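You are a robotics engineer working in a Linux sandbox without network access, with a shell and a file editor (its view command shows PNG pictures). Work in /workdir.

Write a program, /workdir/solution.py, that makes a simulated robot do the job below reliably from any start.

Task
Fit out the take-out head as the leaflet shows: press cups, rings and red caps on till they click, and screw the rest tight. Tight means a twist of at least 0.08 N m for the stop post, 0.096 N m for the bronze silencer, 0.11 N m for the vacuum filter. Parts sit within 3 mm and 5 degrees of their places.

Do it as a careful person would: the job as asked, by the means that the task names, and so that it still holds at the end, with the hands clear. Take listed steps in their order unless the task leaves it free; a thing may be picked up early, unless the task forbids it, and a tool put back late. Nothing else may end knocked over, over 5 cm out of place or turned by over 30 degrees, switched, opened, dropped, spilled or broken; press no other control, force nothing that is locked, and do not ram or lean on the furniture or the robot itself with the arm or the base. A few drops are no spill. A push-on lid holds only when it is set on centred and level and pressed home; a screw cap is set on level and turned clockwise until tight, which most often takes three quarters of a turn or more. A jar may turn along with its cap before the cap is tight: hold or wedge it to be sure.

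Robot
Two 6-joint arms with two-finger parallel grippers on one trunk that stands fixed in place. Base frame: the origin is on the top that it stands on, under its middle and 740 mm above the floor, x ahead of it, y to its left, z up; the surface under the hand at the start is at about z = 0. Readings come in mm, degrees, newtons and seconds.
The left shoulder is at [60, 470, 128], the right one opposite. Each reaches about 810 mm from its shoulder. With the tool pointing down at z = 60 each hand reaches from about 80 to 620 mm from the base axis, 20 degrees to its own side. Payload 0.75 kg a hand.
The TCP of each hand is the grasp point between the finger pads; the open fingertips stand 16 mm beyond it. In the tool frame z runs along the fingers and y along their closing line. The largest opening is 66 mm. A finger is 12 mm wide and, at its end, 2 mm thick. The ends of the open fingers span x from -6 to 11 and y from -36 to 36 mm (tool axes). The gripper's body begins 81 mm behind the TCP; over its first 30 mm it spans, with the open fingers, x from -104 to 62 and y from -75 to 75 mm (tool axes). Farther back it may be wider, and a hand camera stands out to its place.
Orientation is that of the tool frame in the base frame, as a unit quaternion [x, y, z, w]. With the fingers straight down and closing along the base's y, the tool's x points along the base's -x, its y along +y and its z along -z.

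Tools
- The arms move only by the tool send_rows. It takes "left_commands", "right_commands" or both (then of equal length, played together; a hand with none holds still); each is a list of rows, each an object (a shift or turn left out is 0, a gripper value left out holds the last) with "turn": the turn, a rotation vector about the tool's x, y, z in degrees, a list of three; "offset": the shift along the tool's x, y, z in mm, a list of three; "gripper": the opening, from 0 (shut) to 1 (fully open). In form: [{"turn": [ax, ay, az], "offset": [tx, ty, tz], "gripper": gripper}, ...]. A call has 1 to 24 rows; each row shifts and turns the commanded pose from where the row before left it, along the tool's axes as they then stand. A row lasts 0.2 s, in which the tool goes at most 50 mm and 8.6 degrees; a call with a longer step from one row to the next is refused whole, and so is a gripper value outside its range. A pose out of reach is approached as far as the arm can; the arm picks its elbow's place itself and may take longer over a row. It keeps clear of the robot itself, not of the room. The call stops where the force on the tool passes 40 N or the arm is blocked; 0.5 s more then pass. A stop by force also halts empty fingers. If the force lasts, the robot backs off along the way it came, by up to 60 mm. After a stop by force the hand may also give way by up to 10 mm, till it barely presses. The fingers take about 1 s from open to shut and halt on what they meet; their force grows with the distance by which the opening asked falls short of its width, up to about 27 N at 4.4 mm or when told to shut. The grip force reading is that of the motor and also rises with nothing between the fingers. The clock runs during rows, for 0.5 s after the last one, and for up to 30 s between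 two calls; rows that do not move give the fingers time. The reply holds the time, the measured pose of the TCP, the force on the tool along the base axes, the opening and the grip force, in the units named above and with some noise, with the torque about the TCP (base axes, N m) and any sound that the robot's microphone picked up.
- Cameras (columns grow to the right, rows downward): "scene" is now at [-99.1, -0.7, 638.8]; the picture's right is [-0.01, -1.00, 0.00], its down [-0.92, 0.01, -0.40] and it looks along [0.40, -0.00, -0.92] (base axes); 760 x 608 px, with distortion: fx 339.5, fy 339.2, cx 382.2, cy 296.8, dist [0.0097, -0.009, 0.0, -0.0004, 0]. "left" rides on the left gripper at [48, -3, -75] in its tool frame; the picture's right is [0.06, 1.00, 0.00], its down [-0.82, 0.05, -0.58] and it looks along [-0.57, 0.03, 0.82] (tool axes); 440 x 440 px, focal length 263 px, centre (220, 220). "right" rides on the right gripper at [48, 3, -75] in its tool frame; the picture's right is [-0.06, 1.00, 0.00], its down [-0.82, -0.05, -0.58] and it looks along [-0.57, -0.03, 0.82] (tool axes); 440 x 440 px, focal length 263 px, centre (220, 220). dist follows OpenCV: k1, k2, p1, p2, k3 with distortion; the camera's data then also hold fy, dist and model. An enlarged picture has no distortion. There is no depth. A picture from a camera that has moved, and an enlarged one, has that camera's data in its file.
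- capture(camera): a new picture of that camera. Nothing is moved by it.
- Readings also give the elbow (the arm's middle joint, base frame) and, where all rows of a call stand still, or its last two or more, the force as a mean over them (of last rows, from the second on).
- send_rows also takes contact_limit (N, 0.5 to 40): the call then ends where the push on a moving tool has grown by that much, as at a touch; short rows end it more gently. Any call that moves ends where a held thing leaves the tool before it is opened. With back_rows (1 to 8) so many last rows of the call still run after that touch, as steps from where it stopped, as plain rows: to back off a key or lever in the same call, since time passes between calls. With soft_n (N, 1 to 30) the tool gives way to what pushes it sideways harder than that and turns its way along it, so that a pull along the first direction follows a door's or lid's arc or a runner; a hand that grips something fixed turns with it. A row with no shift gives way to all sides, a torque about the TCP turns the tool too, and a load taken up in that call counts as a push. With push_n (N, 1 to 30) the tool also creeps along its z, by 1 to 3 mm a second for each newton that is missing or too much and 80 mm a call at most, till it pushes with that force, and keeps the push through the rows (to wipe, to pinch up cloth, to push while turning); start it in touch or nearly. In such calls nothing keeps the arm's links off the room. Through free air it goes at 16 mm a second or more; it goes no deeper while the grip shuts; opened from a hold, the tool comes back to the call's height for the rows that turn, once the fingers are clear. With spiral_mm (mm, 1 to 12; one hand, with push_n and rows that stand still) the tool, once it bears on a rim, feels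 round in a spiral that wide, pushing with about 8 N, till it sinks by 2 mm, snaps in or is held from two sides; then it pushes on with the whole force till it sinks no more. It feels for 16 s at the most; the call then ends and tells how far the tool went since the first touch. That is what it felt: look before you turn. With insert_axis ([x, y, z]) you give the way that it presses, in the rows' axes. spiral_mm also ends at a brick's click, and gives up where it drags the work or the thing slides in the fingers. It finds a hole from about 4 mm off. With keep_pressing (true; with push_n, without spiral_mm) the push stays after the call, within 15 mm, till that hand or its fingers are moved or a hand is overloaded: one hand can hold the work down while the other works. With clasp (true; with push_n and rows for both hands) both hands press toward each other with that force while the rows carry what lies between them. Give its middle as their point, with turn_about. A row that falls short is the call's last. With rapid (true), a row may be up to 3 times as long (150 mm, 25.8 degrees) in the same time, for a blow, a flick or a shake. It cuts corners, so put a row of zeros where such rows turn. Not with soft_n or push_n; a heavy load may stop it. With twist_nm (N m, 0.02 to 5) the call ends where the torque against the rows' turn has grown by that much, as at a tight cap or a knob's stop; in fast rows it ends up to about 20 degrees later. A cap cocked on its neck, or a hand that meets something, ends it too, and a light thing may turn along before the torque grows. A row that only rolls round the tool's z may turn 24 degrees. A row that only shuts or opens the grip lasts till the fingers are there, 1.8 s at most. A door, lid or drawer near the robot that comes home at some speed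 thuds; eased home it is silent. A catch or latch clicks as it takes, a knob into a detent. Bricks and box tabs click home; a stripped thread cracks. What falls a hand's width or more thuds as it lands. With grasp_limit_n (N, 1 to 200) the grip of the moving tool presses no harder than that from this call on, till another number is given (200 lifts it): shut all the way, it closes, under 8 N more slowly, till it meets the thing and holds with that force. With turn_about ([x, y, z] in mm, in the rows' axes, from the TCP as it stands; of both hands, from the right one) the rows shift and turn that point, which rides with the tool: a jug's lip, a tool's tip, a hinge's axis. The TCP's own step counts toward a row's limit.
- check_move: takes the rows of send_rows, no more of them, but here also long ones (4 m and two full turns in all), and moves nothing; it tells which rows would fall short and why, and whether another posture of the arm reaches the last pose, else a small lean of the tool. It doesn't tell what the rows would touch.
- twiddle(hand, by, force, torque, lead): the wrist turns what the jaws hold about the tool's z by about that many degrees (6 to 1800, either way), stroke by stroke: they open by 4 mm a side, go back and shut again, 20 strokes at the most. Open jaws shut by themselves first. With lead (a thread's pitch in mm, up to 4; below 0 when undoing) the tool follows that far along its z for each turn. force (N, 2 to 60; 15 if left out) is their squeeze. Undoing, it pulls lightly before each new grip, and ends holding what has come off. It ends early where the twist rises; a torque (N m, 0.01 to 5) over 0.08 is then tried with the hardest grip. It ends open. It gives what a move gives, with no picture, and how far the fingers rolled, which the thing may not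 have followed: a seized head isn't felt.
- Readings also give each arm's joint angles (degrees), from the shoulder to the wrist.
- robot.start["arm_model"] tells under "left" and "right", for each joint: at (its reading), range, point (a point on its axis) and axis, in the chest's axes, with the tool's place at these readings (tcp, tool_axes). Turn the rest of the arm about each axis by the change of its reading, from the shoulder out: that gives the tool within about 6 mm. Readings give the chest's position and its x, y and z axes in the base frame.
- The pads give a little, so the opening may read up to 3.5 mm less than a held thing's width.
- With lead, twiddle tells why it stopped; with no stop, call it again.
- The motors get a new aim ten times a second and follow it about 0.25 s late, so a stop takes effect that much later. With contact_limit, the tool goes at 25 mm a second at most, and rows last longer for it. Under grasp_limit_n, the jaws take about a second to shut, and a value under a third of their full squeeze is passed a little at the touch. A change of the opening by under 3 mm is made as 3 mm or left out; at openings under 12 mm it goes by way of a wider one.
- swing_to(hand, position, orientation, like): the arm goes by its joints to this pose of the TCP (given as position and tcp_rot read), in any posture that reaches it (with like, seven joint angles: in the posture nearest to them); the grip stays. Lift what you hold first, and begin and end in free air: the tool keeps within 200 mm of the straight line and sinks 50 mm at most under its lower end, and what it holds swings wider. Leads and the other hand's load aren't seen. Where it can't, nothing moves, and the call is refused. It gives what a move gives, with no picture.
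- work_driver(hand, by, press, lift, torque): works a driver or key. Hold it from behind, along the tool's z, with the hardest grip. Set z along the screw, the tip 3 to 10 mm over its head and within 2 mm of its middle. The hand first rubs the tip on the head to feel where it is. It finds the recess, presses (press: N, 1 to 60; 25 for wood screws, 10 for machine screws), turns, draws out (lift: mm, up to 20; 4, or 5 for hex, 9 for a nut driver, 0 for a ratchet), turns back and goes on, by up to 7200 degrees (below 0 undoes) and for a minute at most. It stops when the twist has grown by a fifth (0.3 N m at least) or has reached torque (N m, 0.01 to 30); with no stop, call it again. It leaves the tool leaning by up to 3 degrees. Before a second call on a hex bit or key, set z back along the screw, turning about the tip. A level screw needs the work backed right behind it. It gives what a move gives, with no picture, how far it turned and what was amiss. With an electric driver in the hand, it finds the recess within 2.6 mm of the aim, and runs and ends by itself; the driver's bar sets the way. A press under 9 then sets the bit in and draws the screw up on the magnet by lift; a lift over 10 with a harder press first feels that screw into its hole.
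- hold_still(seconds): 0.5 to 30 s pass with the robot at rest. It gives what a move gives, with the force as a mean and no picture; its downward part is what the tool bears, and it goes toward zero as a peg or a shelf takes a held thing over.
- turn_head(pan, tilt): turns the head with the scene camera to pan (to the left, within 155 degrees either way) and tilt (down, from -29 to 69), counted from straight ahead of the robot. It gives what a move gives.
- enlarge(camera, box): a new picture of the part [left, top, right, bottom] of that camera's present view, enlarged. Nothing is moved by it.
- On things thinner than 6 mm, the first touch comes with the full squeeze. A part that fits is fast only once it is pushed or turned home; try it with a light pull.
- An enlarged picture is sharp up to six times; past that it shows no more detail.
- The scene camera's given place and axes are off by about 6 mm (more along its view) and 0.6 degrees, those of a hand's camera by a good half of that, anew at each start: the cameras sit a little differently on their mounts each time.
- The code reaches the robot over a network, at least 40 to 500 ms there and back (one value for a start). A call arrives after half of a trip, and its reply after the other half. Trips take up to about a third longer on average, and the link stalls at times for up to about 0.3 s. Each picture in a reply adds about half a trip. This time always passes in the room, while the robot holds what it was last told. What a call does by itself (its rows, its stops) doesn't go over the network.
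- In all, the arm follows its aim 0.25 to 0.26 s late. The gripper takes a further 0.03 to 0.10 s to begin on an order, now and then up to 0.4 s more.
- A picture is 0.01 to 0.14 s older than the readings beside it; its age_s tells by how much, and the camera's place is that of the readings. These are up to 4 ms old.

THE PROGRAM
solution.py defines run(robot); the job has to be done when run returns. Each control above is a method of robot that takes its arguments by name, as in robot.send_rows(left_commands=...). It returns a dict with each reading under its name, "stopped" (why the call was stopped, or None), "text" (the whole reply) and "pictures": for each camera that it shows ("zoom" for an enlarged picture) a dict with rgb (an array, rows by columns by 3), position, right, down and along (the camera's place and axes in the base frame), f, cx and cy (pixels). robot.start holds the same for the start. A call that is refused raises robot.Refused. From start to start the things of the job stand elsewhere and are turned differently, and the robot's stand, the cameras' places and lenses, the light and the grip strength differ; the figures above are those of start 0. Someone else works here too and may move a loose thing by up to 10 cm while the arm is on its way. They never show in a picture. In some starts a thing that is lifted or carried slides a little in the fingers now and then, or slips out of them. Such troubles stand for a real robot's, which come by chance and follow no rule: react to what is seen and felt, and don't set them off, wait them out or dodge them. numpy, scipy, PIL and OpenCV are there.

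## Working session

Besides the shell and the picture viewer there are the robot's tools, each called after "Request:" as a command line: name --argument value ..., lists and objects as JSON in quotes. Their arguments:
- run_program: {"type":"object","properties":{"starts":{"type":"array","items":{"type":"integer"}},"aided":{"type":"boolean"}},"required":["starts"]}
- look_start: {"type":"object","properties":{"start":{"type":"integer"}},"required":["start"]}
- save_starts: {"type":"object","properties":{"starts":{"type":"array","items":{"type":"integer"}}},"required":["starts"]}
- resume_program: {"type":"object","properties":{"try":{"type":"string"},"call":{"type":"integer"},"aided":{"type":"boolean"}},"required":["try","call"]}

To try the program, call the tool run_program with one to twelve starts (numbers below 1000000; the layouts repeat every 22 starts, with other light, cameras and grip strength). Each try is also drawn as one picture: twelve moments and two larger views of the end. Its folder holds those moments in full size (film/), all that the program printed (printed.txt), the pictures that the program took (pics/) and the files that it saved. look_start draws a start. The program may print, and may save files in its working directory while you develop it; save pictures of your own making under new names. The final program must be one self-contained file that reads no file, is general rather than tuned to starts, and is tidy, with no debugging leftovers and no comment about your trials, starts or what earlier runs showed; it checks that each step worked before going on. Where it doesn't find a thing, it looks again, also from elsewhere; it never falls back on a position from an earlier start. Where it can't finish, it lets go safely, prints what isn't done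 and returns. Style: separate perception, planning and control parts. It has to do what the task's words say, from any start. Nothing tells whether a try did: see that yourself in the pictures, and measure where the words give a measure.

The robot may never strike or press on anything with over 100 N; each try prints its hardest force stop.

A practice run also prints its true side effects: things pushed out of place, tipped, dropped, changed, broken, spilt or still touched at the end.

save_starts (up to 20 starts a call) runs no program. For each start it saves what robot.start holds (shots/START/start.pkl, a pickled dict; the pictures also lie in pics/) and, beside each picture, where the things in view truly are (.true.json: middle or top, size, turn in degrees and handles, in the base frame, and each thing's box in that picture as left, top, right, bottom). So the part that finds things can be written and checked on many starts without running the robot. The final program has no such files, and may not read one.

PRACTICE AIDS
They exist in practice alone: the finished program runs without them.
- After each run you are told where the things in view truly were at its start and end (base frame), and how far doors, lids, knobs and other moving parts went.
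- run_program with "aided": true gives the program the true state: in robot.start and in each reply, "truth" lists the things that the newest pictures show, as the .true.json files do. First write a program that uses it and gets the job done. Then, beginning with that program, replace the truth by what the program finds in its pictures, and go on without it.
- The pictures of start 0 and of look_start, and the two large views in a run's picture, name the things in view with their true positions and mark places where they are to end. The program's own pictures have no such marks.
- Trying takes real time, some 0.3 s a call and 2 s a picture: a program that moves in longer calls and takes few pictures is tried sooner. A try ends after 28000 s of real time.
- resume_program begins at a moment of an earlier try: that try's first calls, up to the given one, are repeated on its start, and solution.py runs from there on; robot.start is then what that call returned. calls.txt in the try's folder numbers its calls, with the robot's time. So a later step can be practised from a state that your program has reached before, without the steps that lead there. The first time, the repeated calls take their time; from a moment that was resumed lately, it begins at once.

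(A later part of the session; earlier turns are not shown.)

View /workdir/v/a.png

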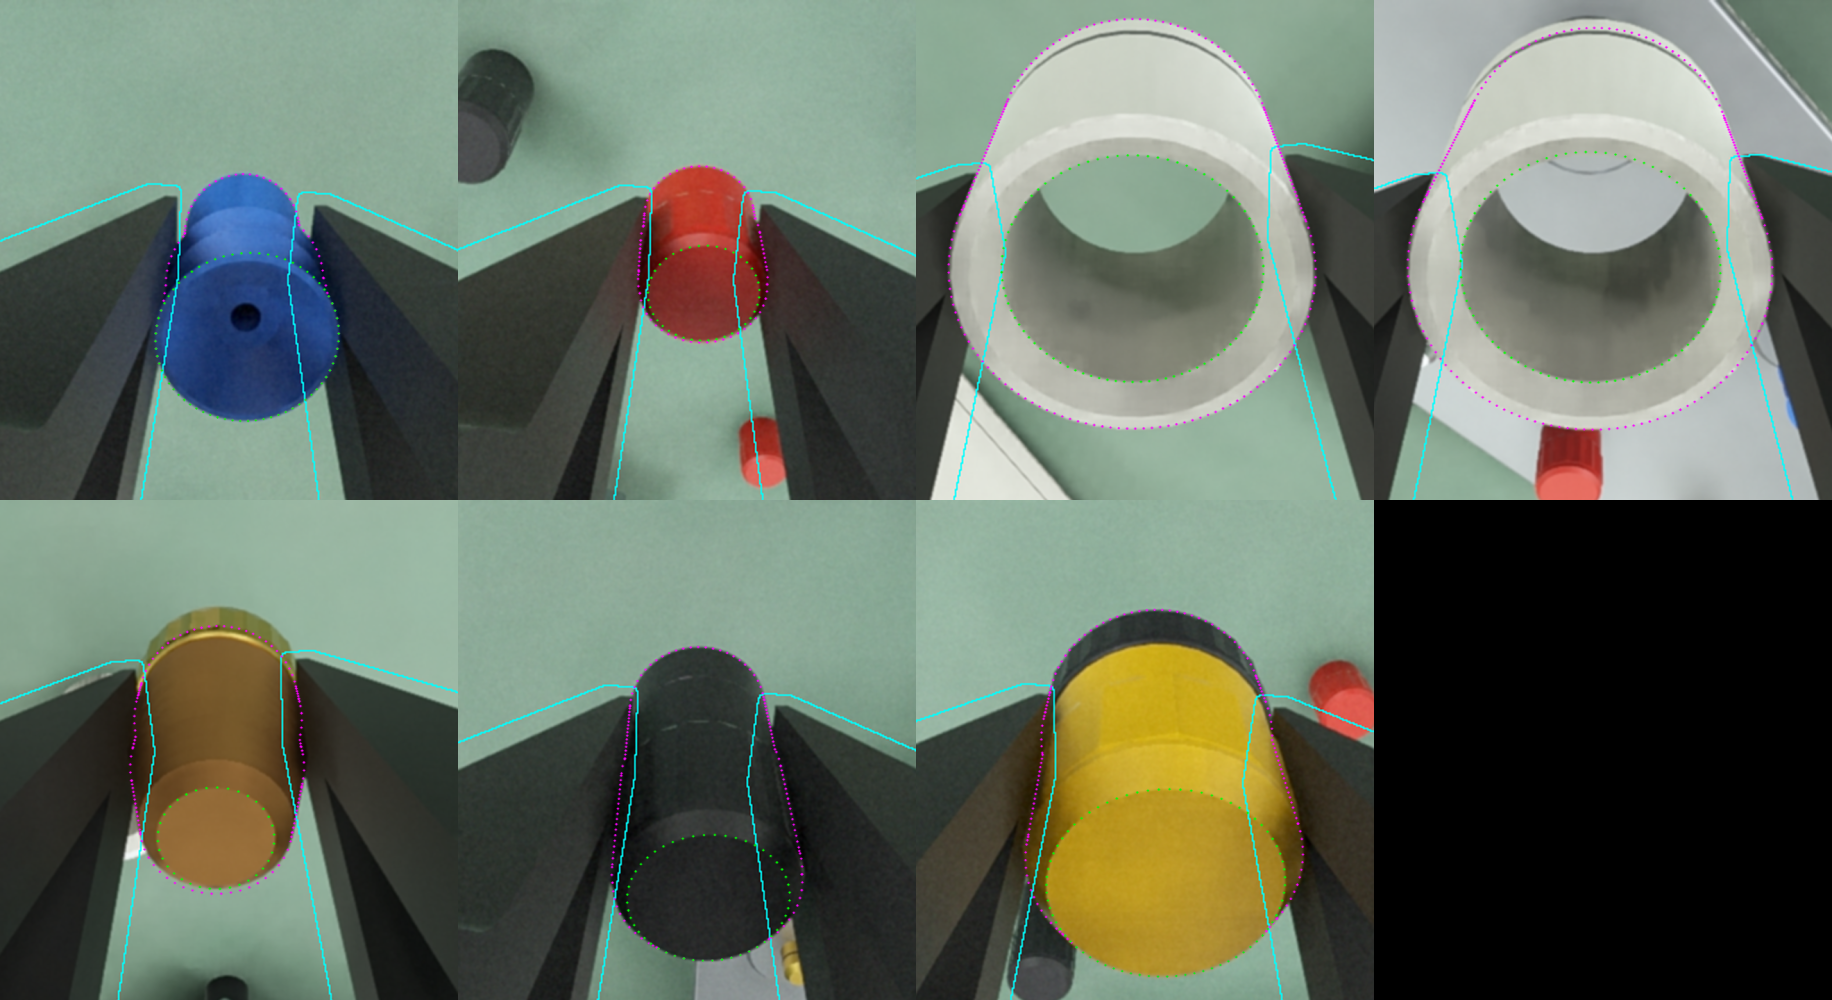

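```bash
cd /workdir; ls; ls src dev runs; cat src/a_geom.py src/b_things.py src/c_see.py
```

```text
dev
mont.py
pics
runs
shots
solution.py
src
start0
v
dev:
T6.pkl
T6b.pkl
a1.py
a10.py
a11.py
a12.py
a2.py
a3.py
a4.py
a5.py
a6.py
a7.py
a8.py
a9.py
base.py
e10.py
e2.py
e3.py
e4.py
e5.py
e6.py
e7.py
e8.py
e9.py
fit.py
kin.py
lib.py
x.py

runs:
003_start2
004_start2
005_start2
006_start2
007_start2
008_start2
009_start2
010_start2
011_start2
012_start0
012_start1
012_start2
013_start2
014_start2
015_start2
016_start2

src:
a_geom.py
b_things.py
c_see.py
"""Fits out the take-out head: cups, rings and caps are pressed on, the rest is screwed tight.

The file has four parts: the models of the things and of the arms, perception, planning and control.
Lengths are in mm and angles in degrees; a frame is a 4 x 4 matrix.
"""
from dataclasses import dataclass, field

import cv2
import numpy as np
from scipy.spatial.transform import Rotation

# ======================================================================================================
# Geometry
# ======================================================================================================

inv = np.linalg.inv
norm = np.linalg.norm


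def frame(position=(0, 0, 0), turn=(0, 0, 0)):
    """The frame with this origin and rotation vector."""
    result = np.eye(4)
    result[:3, :3] = cv2.Rodrigues(np.radians(np.array(turn, float)))[0]
    result[:3, 3] = position
    return result


def frame_of(axes, position):
    result = np.eye(4)
    result[:3, :3] = Rotation.from_matrix(axes).as_matrix()
    result[:3, 3] = position
    return result


def nudge(step):
    """The frame for a six-vector of shift and turn."""
    return frame(step[:3], step[3:])


def step_of(pose):
    return np.r_[pose[:3, 3], Rotation.from_matrix(pose[:3, :3]).as_rotvec(degrees=True)]


def carry(pose, points):
    return np.asarray(points, float) @ pose[:3, :3].T + pose[:3, 3]


def raised(pose, height):
    return frame((0, 0, height)) @ pose


def between(start, end, share):
    pose = start @ frame(turn=step_of(inv(start) @ end)[3:] * share)
    pose[:3, 3] = start[:3, 3] + (end[:3, 3] - start[:3, 3]) * share
    return pose


def pointing_down(position, yaw):
    """The tool with its fingers down; at yaw 0 they close along y and the camera looks ahead."""
    return frame(position, (0, 0, yaw)) @ np.diag([-1.0, 1, -1, 1])


def yaw_of(tool):
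    return np.degrees(np.arctan2(-tool[0, 1], tool[1, 1]))


def wrapped(angle):
    return (angle + 180) % 360 - 180


def unit(vectors):
    return vectors / np.maximum(norm(vectors, axis=-1, keepdims=True), 1e-9)


class Chain:
    """The six joints of an arm."""
    JOINTS = [0, 1, 3, 4, 5, 6]

    def __init__(self, model, chest):
        self.rest = np.array(model['at'])[self.JOINTS]
        self.limits = np.array(model['range'])[self.JOINTS]
        self.points = carry(chest, np.array(model['point'])[self.JOINTS])
        self.axes = unit(np.array(model['axis'])[self.JOINTS]) @ chest[:3, :3].T
        self.tool = chest @ frame_of(np.array(model['tool_axes']).T, model['tcp'])
        self.shoulder = self.points[1]

    def solve(self, angles):
        """The tool's frame, its Jacobian (mm and degrees for each degree) and the joints' places."""
        pose, axes, points = np.eye(4), [], []
        for axis, point, angle in zip(self.axes, self.points, angles - self.rest):
            axes.append(pose[:3, :3] @ axis)
            points.append(carry(pose, point))
            link = frame(turn=axis * angle)
            link[:3, 3] = point - link[:3, :3] @ point
            pose = pose @ link
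        pose, axes, points = pose @ self.tool, np.array(axes), np.array(points)
        return pose, np.vstack([np.radians(np.cross(axes, pose[:3, 3] - points).T), axes.T]), points

    def forward(self, angles):
        return self.solve(angles)[0]

    def inverse(self, goal, angles):
        """The joint angles for this tool frame that lie nearest to the given ones."""
        angles = np.array(angles, float)
        for _ in range(30):
            pose, jacobian, _ = self.solve(angles)
            miss = np.r_[goal[:3, 3] - pose[:3, 3], step_of(goal @ inv(pose))[3:]]
            change = np.linalg.solve(jacobian, miss)
            angles += change * min(1, 25 / max(abs(change).max(), 1e-9))
            if abs(change).max() < 1e-3:
                break
        return angles


# ======================================================================================================
# The things of the job
# ======================================================================================================

def ramp(value, low, high):
    return np.clip((value - low) / (high - low), 0, 1)


# Each colour tells from 0 to 1 how well a tone fits it. A tone is log(r / g), log(b / g) and brightness.

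def green(red, blue, light):
    return (ramp(-(red + blue) / 2, 0.06, 0.11) * ramp(-red, 0.02, 0.08) * ramp(blue, -0.55, -0.4)
            * ramp(-blue, -0.04, 0.03) * ramp(light, 15, 28))


def pale(red, blue, light):
    return ramp(abs(red + blue) / 2, 0.13, 0.08) * ramp(abs(red - blue), 0.35, 0.25) * ramp(light, 55, 80)


def dark(red, blue, light):
    return ramp(light, 85, 62) * ramp(np.hypot(red, blue), 0.5, 0.3) * ramp(-(red + blue) / 2 * light, 8, 4)


def grey(red, blue, light):
    return ramp(abs(red + blue) / 2, 0.15, 0.09) * ramp(abs(red - blue), 0.4, 0.3)


def cup_blue(red, blue, light):
    return ramp(blue - red, 0.55, 0.85) * ramp(blue, 0.2, 0.35)


def cap_red(red, blue, light):
    return ramp(red, 0.5, 0.7) * ramp(blue, -0.5, -0.35)


def brass(red, blue, light):
    return ramp(-blue, 0.33, 0.5) * ramp(red, -0.05, 0.08)


def bronze(red, blue, light):
    return brass(red, blue, light) * ramp(-blue, 1.4, 1.15)


def yellow(red, blue, light):
    return ramp(-blue, 0.85, 1.15) * ramp(red, -0.05, 0.08)


def yellow_or_dark(red, blue, light):
    return np.maximum(brass(red, blue, light), dark(red, blue, light))


@dataclass
class Edges:
    """Points on a body's outline with their outward normals, and the colours expected on either side."""
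    points: np.ndarray
    normals: np.ndarray
    inside: object = None
    outside: object = None

    def where(self, keep):
        return Edges(self.points[keep], self.normals[keep], self.inside, self.outside)


def edges_along(points, tangents, outwards, eye, inside=None, outside=None):
    normals = unit(np.cross(tangents, eye - points))
    return Edges(points, normals * np.sign((normals * outwards).sum(1))[:, None], inside, outside)


class Solid:
    """A body turned about z, given by (radius, height) pairs from its foot up."""

    def __init__(self, profile, colour=None, creases=()):
        self.profile, self.colour, self.creases = np.array(profile, float), colour, creases
        self.radius, self.height = self.profile.max(0)
        self.levels = np.union1d(self.profile[:, 1], np.linspace(self.profile[0, 1], self.height, 30))

    def radius_at(self, heights):
        return np.interp(heights, self.profile[:, 1], self.profile[:, 0], left=-9, right=-9)

    def hides(self, points, eye, margin, or_behind=False):
        """Whether the body, grown by the margin, lies on the way from each point to the eye."""
        rays = eye - points
        at_levels = (self.levels - points[:, 2:]) / np.where(abs(rays[:, 2:]) < 1e-6, 1e-6, rays[:, 2:])
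        nearest = -(points[:, :2] * rays[:, :2]).sum(1) / np.maximum((rays[:, :2] ** 2).sum(1), 1e-6)
        shares = np.c_[at_levels, nearest]
        radii = np.c_[np.tile(self.radius_at(self.levels), (len(points), 1)),
                      self.radius_at(points[:, 2] + nearest * rays[:, 2])]
        hit = np.hypot(points[:, :1] + shares * rays[:, :1], points[:, 1:2] + shares * rays[:, 1:2]) < radii + margin
        return (hit if or_behind else hit & (shares > 2e-3)).any(1)

    @staticmethod
    def circle(radius, height, spacing):
        angles = np.linspace(0, 2 * np.pi, max(12, int(2 * np.pi * radius / spacing)), endpoint=False)
        outwards = np.c_[np.cos(angles), np.sin(angles), 0 * angles]
        return outwards * radius + (0, 0, height), np.cross((0, 0, 1), outwards), outwards

    def outline(self, eye, spacing):
        """The silhouette as seen from the eye, and the creases on the top if that shows."""
        pieces = []
        for radius, height in self.profile:
            points, tangents, _ = self.circle(radius, height, spacing)
            pieces.append((points, tangents, points - (0, 0, (self.height + self.profile[0, 1]) / 2)))
        for (low_r, low_z), (high_r, high_z) in zip(self.profile, self.profile[1:]):
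            if high_z - low_z < 0.8:
                continue
            cosine = (low_r - (low_r - high_r) / (high_z - low_z) * (eye[2] - low_z)) / max(norm(eye[:2]), 1e-6)
            count = max(1, int((high_z - low_z) / spacing))
            for side in (1, -1) if abs(cosine) < 1 else ():
                angle = np.arctan2(eye[1], eye[0]) + side * np.arccos(cosine)
                outward = np.array([np.cos(angle), np.sin(angle), 0])
                along = outward * (high_r - low_r) + (0, 0, high_z - low_z)
                points = outward * low_r + (0, 0, low_z) + np.outer((np.arange(count) + 0.5) / count, along)
                pieces.append((points, np.tile(along, (count, 1)), np.tile(outward, (count, 1))))
        silhouette = edges_along(*map(np.vstack, zip(*pieces)), eye, self.colour)
        found = [silhouette.where(~self.hides(silhouette.points, eye, -0.04, or_behind=True))]
        if eye[2] > self.height + 0.3 * norm(eye[:2]):
            found += [edges_along(*self.circle(*crease, spacing), eye) for crease in self.creases]
        return found

    def hull(self):
        return np.vstack([self.circle(radius, height, 4)[0] for radius, height in self.profile])


@dataclass(eq=False)
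class Kind:
    name: str
    solid: Solid
    mark: object        # the colour by which it is found
    pin: Solid          # what it goes on
    seat: float         # height of its foot when it is home
    entry: float        # how far above its seat it first meets its pin
    hold: float         # height of the fingertips above its foot in a grasp
    twist: float = 0.0  # N m that make it tight; 0 for a part that is pressed on
    squash: float = 1.0  # its width in a full grip as a share of its free width


PLATE_TOP, PLATE_BOTTOM, PLATE_HALF = 32.0, 20.0, np.array([55.6, 139.45])

CUP = Kind('suction cup', Solid([(8.5, 0), (8.5, 11), (10.5, 13.5), (7.5, 16), (10.5, 18.5), (7.5, 20), (11, 25)],
                                cup_blue, [(11, 25)]),
           cup_blue, Solid([(4, 39), (4, 48), (2.7, 50)], brass), seat=39, entry=11, hold=5, squash=0.7)
RING = Kind('centring ring', Solid([(19.5, 0), (19.5, 35.5), (19, 36)], pale, [(14.3, 33)]),
            pale, Solid([(14, 32), (14, 37.7), (12.7, 39)]), seat=32, entry=7, hold=17)
CAP = Kind('blanking cap', Solid([(7.5, 0), (7.5, 7), (7.75, 7.3), (7.75, 17), (7.5, 17.3), (7.5, 19), (6.5, 20)],
                                 cap_red, [(6.5, 20)]),
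           cap_red, Solid([(3, 32), (3, 41), (1.7, 43)]), seat=32, entry=11, hold=8)
SILENCER = Kind('bronze silencer', Solid([(11, 0), (11, 7), (10, 7.3), (10, 22), (7.6, 36), (5.7, 38)],
                                         brass, [(5.7, 38)]),
                bronze, Solid([(4, 32), (4, 38), (3, 40)], brass), seat=32, entry=8, hold=13, twist=0.096)
FILTER = Kind('vacuum filter', Solid([(15, 0), (15.2, 9.5), (14.5, 10), (14.5, 36), (12, 40)],
                                     yellow_or_dark, [(12, 40)]),
              yellow, Solid([(6, 32), (6, 38), (5, 40)], brass), seat=32, entry=8, hold=14, twist=0.11)
POST = Kind('stop post', Solid([(9.5, 0), (9.5, 19), (9.75, 19.3), (9.75, 38), (9.5, 38.3), (9.5, 40), (8, 42)],
                               dark, [(8, 42)]),
            dark, Solid([(3, 32), (3, 38), (2, 40)]), seat=32, entry=8, hold=13, twist=0.08)


@dataclass(eq=False)
class Site:
    """A place on the plate, in the plate's frame: x toward the row of pins, y along the rows."""
    kind: Kind
    x: float
    y: float
    filled: bool = False
    done: bool = False

    @property
    def base(self):
        return np.array([self.x, self.y, 0.0])

    @property
    def seat(self):
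        return frame((self.x, self.y, self.kind.seat))


def leaflet_sites():
    """The places in the order of the leaflet's steps."""
    return ([Site(kind, -28, y) for kind in (CUP, RING) for y in (-102, -34, 34, 102)]
            + [Site(CAP, 36, -22), Site(CAP, 36, 22), Site(SILENCER, 36, -72), Site(FILTER, 36, 70),
               Site(POST, 36, -124), Site(POST, 36, 124)])


@dataclass(eq=False)
class Part:
    """A loose part; its frame has the origin in its foot and z along its axis."""
    kind: Kind
    pose: np.ndarray


def plate_solids(sites):
    """The pins and fitted parts that show on the plate, each with its place."""
    ringed = {site.y for site in sites if site.kind is RING and site.filled}
    return [(site.kind.solid, site.seat[:3, 3]) if site.filled else (site.kind.pin, site.base)
            for site in sites if not (site.kind is CUP and site.y in ringed)]


def plate_outline(sites, eye, spacing):
    solids = plate_solids(sites)
    rim = []
    for axis, side in ((0, 1), (0, -1), (1, 1), (1, -1)):
        outward, along, length = np.eye(3)[axis] * side, np.eye(3)[1 - axis], PLATE_HALF[1 - axis] - 4
        if eye @ outward < PLATE_HALF[axis] - 3:
            points = outward * PLATE_HALF[axis] + (0, 0, PLATE_TOP) + np.outer(np.arange(-length, length, 2 * spacing), along)
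            rim.append(edges_along(points, along, outward, eye, grey, green))
    groups = [(None, edges) for edges in rim]
    for index, (solid, place) in enumerate(solids):
        for edges in solid.outline(eye - place, spacing):
            edges.points = edges.points + place
            groups.append((index, edges.where(edges.points[:, 2] > place[2] + solid.profile[0, 1] + 0.5)))
    points = np.vstack([edges.points for _, edges in groups])
    owners = np.concatenate([np.full(len(edges.points), -1 if owner is None else owner) for owner, edges in groups])
    hidden = np.zeros(len(points), bool)
    for index, (solid, place) in enumerate(solids):
        near = (owners != index) & (norm((points - place)[:, :2], axis=1) < solid.radius + 2 * solid.height)
        hidden[near] |= solid.hides(points[near] - place, eye - place, 1.0)
    cuts = np.cumsum([len(edges.points) for _, edges in groups])[:-1]
    return [edges.where(~gone) for (_, edges), gone in zip(groups, np.split(hidden, cuts))]


def finger_outline(opening, eye):
    """The edges of both fingers that stand out in a hand camera's picture, in the tool frame."""
    found = []
    for side in (1, -1):
        near, far, outer, near_root, far_root = (np.array([x, side * (opening / 2 + y), z]) for x, y, z in (
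            (8.5, -0.1, 14.85), (-1.25, -0.1, 14.9), (8.5, 1.35, 14.85), (14.2, 15.7, -15), (-12.35, 3.1, -15)))
        for start, end, outward, count in ((near, far, -side, 6), (outer, near_root, side, 16), (far, far_root, -side, 16)):
            points = start + np.outer(np.linspace(0.15, 0.85, count), end - start)
            found.append(edges_along(points, end - start, np.array([0, outward, 0]), eye, dark))
    return found


def finger_hulls(opening):
    """Convex point sets in the tool frame that cover what the fingers hide from the hand's camera."""
    blade = [(9.5, -0.8, 16), (9.5, 2.5, 16), (-2.5, -0.8, 16), (-2.5, 2.5, 16), (-25, 5, -45), (22, 32, -45),
             (-25, 60, -45), (18, 4, -45), (-32, 6, -66), (18, 40, -60)]
    root = [(19, 14, -24), (19, 40, -30), (19, 60, -45), (-25, 6, -45), (-32, 6, -66), (18, 40, -60)]
    return [(np.array(points) + (0, opening / 2, 0)) * (1, side, 1) for points in (blade, root) for side in (1, -1)]


# ======================================================================================================
# Perception
# ======================================================================================================

class Picture:
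    """An undistorted picture with its lens, and a mask of what can't be trusted in it."""

    def __init__(self, rgb, focal, centre):
        self.colours = cv2.GaussianBlur(np.asarray(rgb, np.float32), (0, 0), 0.7)
        self.focal, self.centre = focal, np.array(centre, float)
        self.size = np.array(self.colours.shape[1::-1])
        self.clear = np.ones(self.colours.shape[:2], np.float32)
        self.cast, self.table_light, self.maps = np.zeros(2), None, {}
        red, blue, light = self.tones(self.colours[::4, ::4])
        table = (green(red, blue, light) > 0.5) & (light > 50)
        if table.mean() > 0.02:
            self.cast = np.clip([np.median(red[table]) + 0.22, np.median(blue[table]) + 0.15], -0.08, 0.08)
            self.table_light = np.median(light[table])

    @classmethod
    def of(cls, data):
        return cls(data['rgb'], data['f'], (data['cx'], data['cy']))

    def tones(self, colours):
        logs = np.log(np.maximum(colours, 0) + 8)
        return logs[..., 0] - logs[..., 1] - self.cast[0], logs[..., 2] - logs[..., 1] - self.cast[1], colours.mean(-1)

    def project(self, points):
        return points[..., :2] / np.maximum(points[..., 2:], 1.0) * self.focal + self.centre

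    def rays(self, pixels):
        return np.c_[(pixels - self.centre) / self.focal, np.ones(len(pixels))]

    @staticmethod
    def read(image, pixels, outside=0.0, how=cv2.INTER_LINEAR):
        """The image's values at a two-dimensional array of pixels."""
        return cv2.remap(image, (np.clip(pixels, -9, 9999) - 0.5).astype(np.float32), None, how,
                         borderMode=cv2.BORDER_CONSTANT, borderValue=outside)

    def cover(self, points):
        """Masks the convex hull of these points of the camera's frame."""
        corners = cv2.convexHull(np.clip(self.project(points), -9999, 9999).astype(np.int32))
        cv2.fillConvexPoly(self.clear, corners, 0.0)
        cv2.polylines(self.clear, [corners], True, 0.0, 5)

    def map_of(self, colour):
        if colour not in self.maps:
            self.maps[colour] = colour(*self.tones(self.colours)).astype(np.float32)
        return self.maps[colour]

    def find_edges(self, pose, edges, reach, masked):
        """Searches along the normals. Gives the shifts in mm, whether found, whether in view, and mm a pixel."""
        points, normals = carry(pose, edges.points), edges.normals @ pose[:3, :3].T
        pixels = self.project(points)
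        slope = (self.project(points + 0.01 * normals) - pixels) * 100
        grain = 1 / np.maximum(norm(slope, axis=1), 1e-3)
        reach = np.clip(reach / np.median(grain), 2.0, 30.0)
        steps = np.arange(-np.ceil(reach) - 3, np.ceil(reach) + 3.1, 0.5)
        lines = pixels[:, None] + steps[None, :, None] * unit(slope)[:, None]
        shown = (points[:, 2] > 20) & (pixels > 4).all(1) & (pixels < self.size - 4).all(1)
        colours = self.read(self.colours, np.clip(lines, 2, self.size - 2), how=cv2.INTER_CUBIC)
        change = norm(colours[:, 2:] - colours[:, :-2], axis=2)
        before, strength, after = change[:, 4:-6], change[:, 5:-5], change[:, 6:-4]
        score = np.where((strength >= before) & (strength > after) & (strength > 5), strength / (strength + 25), 0)
        if edges.inside is not None:
            tones = self.tones(colours)
            inside = edges.inside(*tones)
            outside = edges.outside(*tones) if edges.outside else 1 - inside
            if edges.inside is pale:
                outside = 0.5 + outside / 2
            gate = inside[:, 1:-11] * outside[:, 11:-1]
            score *= gate * (gate > 0.2)
        if masked:
            clear = self.read(self.clear, lines) > 0.9
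            score *= clear[:, 3:-9] & clear[:, 9:-3]
            shown &= clear[:, len(steps) // 2 - 3] & clear[:, len(steps) // 2 + 3]
        steps = steps[6:-6]
        best = np.arange(len(points)), (score * np.exp(-(steps / reach) ** 2)).argmax(1)
        bend = np.minimum(before[best] - 2 * strength[best] + after[best], -1e-6)
        shifts = (steps[best[1]] + 0.25 * (before[best] - after[best]) / bend) * grain
        return shifts, shown & (score[best] > 0), shown, grain


@dataclass
class Fit:
    pose: np.ndarray          # the body in the camera's frame
    information: np.ndarray   # what the edges alone tell about a step from that pose
    pull: np.ndarray          # information times the step that they ask for
    width: float              # the body's scale along its y
    support: float            # the share of its silhouette in view that lies on edges
    length: float             # mm of silhouette that lie on edges


def align(pictures, outline, pose, spread, reaches, masked=True, width=1.0, width_spread=1e-4):
    """Moves a body's outline onto the edges in pictures from one viewpoint.

    The outline is a function of the eye's place; spread is the covariance of a step of the body's pose.
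    The last picture is the sharpest and serves wherever it shows the body.
    """
    prior = np.diag(np.r_[np.zeros(6), width_spread ** -2])
    prior[:6, :6] = inv(spread)
    state, fit = np.zeros(7), Fit(pose, np.zeros((6, 6)), np.zeros(6), width, 0.0, 0.0)
    for reach in reaches:
        current, scale = pose @ nudge(state[:6]), np.array([1, width + state[6], 1])
        eye = inv(current)[:3, 3]
        spacing = np.clip(3 * norm(eye) / pictures[-1].focal, 1.0, 2.5)
        rows, shifts, noise, on_edge, in_view = [], [], [], 0, 0
        for edges in outline(eye / scale, spacing):
            edges = Edges(edges.points * scale, unit(edges.normals / scale), edges.inside, edges.outside)
            for picture in reversed(pictures):
                if not len(edges.points):
                    break
                shift, found, shown, grain = picture.find_edges(current, edges, reach, masked)
                points, normals = edges.points[found], edges.normals[found]
                rows.append(np.c_[normals, np.radians(np.cross(points, normals)), points[:, 1] * normals[:, 1]])
                shifts.append(shift[found])
                noise.append((0.1 + 0.35 * grain[found]) * (1 if edges.inside else 1.5))
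                if edges.inside:
                    on_edge += (found & (abs(shift) < 0.3 + 0.9 * grain)).sum()
                    in_view += shown.sum()
                edges = edges.where(~shown)
        if not on_edge and not sum(map(len, shifts)):
            return fit
        rows, shifts, noise, step = np.vstack(rows), np.concatenate(shifts), np.concatenate(noise), np.zeros(7)
        for _ in range(4):
            tolerance = np.maximum(1.5 * noise, reach / 4)
            weights = spacing / 4 / noise ** 2 / (1 + ((shifts - rows @ step) / tolerance) ** 2) ** 2
            information, pull = rows.T @ (rows * weights[:, None]), rows.T @ (weights * shifts)
            step = np.linalg.solve(information + prior, pull - prior @ state)
        refined = current @ nudge(step[:6])
        state = np.r_[step_of(inv(pose) @ refined), state[6] + step[6]]
        fit = Fit(refined, information[:6, :6], (pull - information @ step)[:6], width + state[6],
                  on_edge / max(in_view, 1), on_edge * spacing)
    return fit
```

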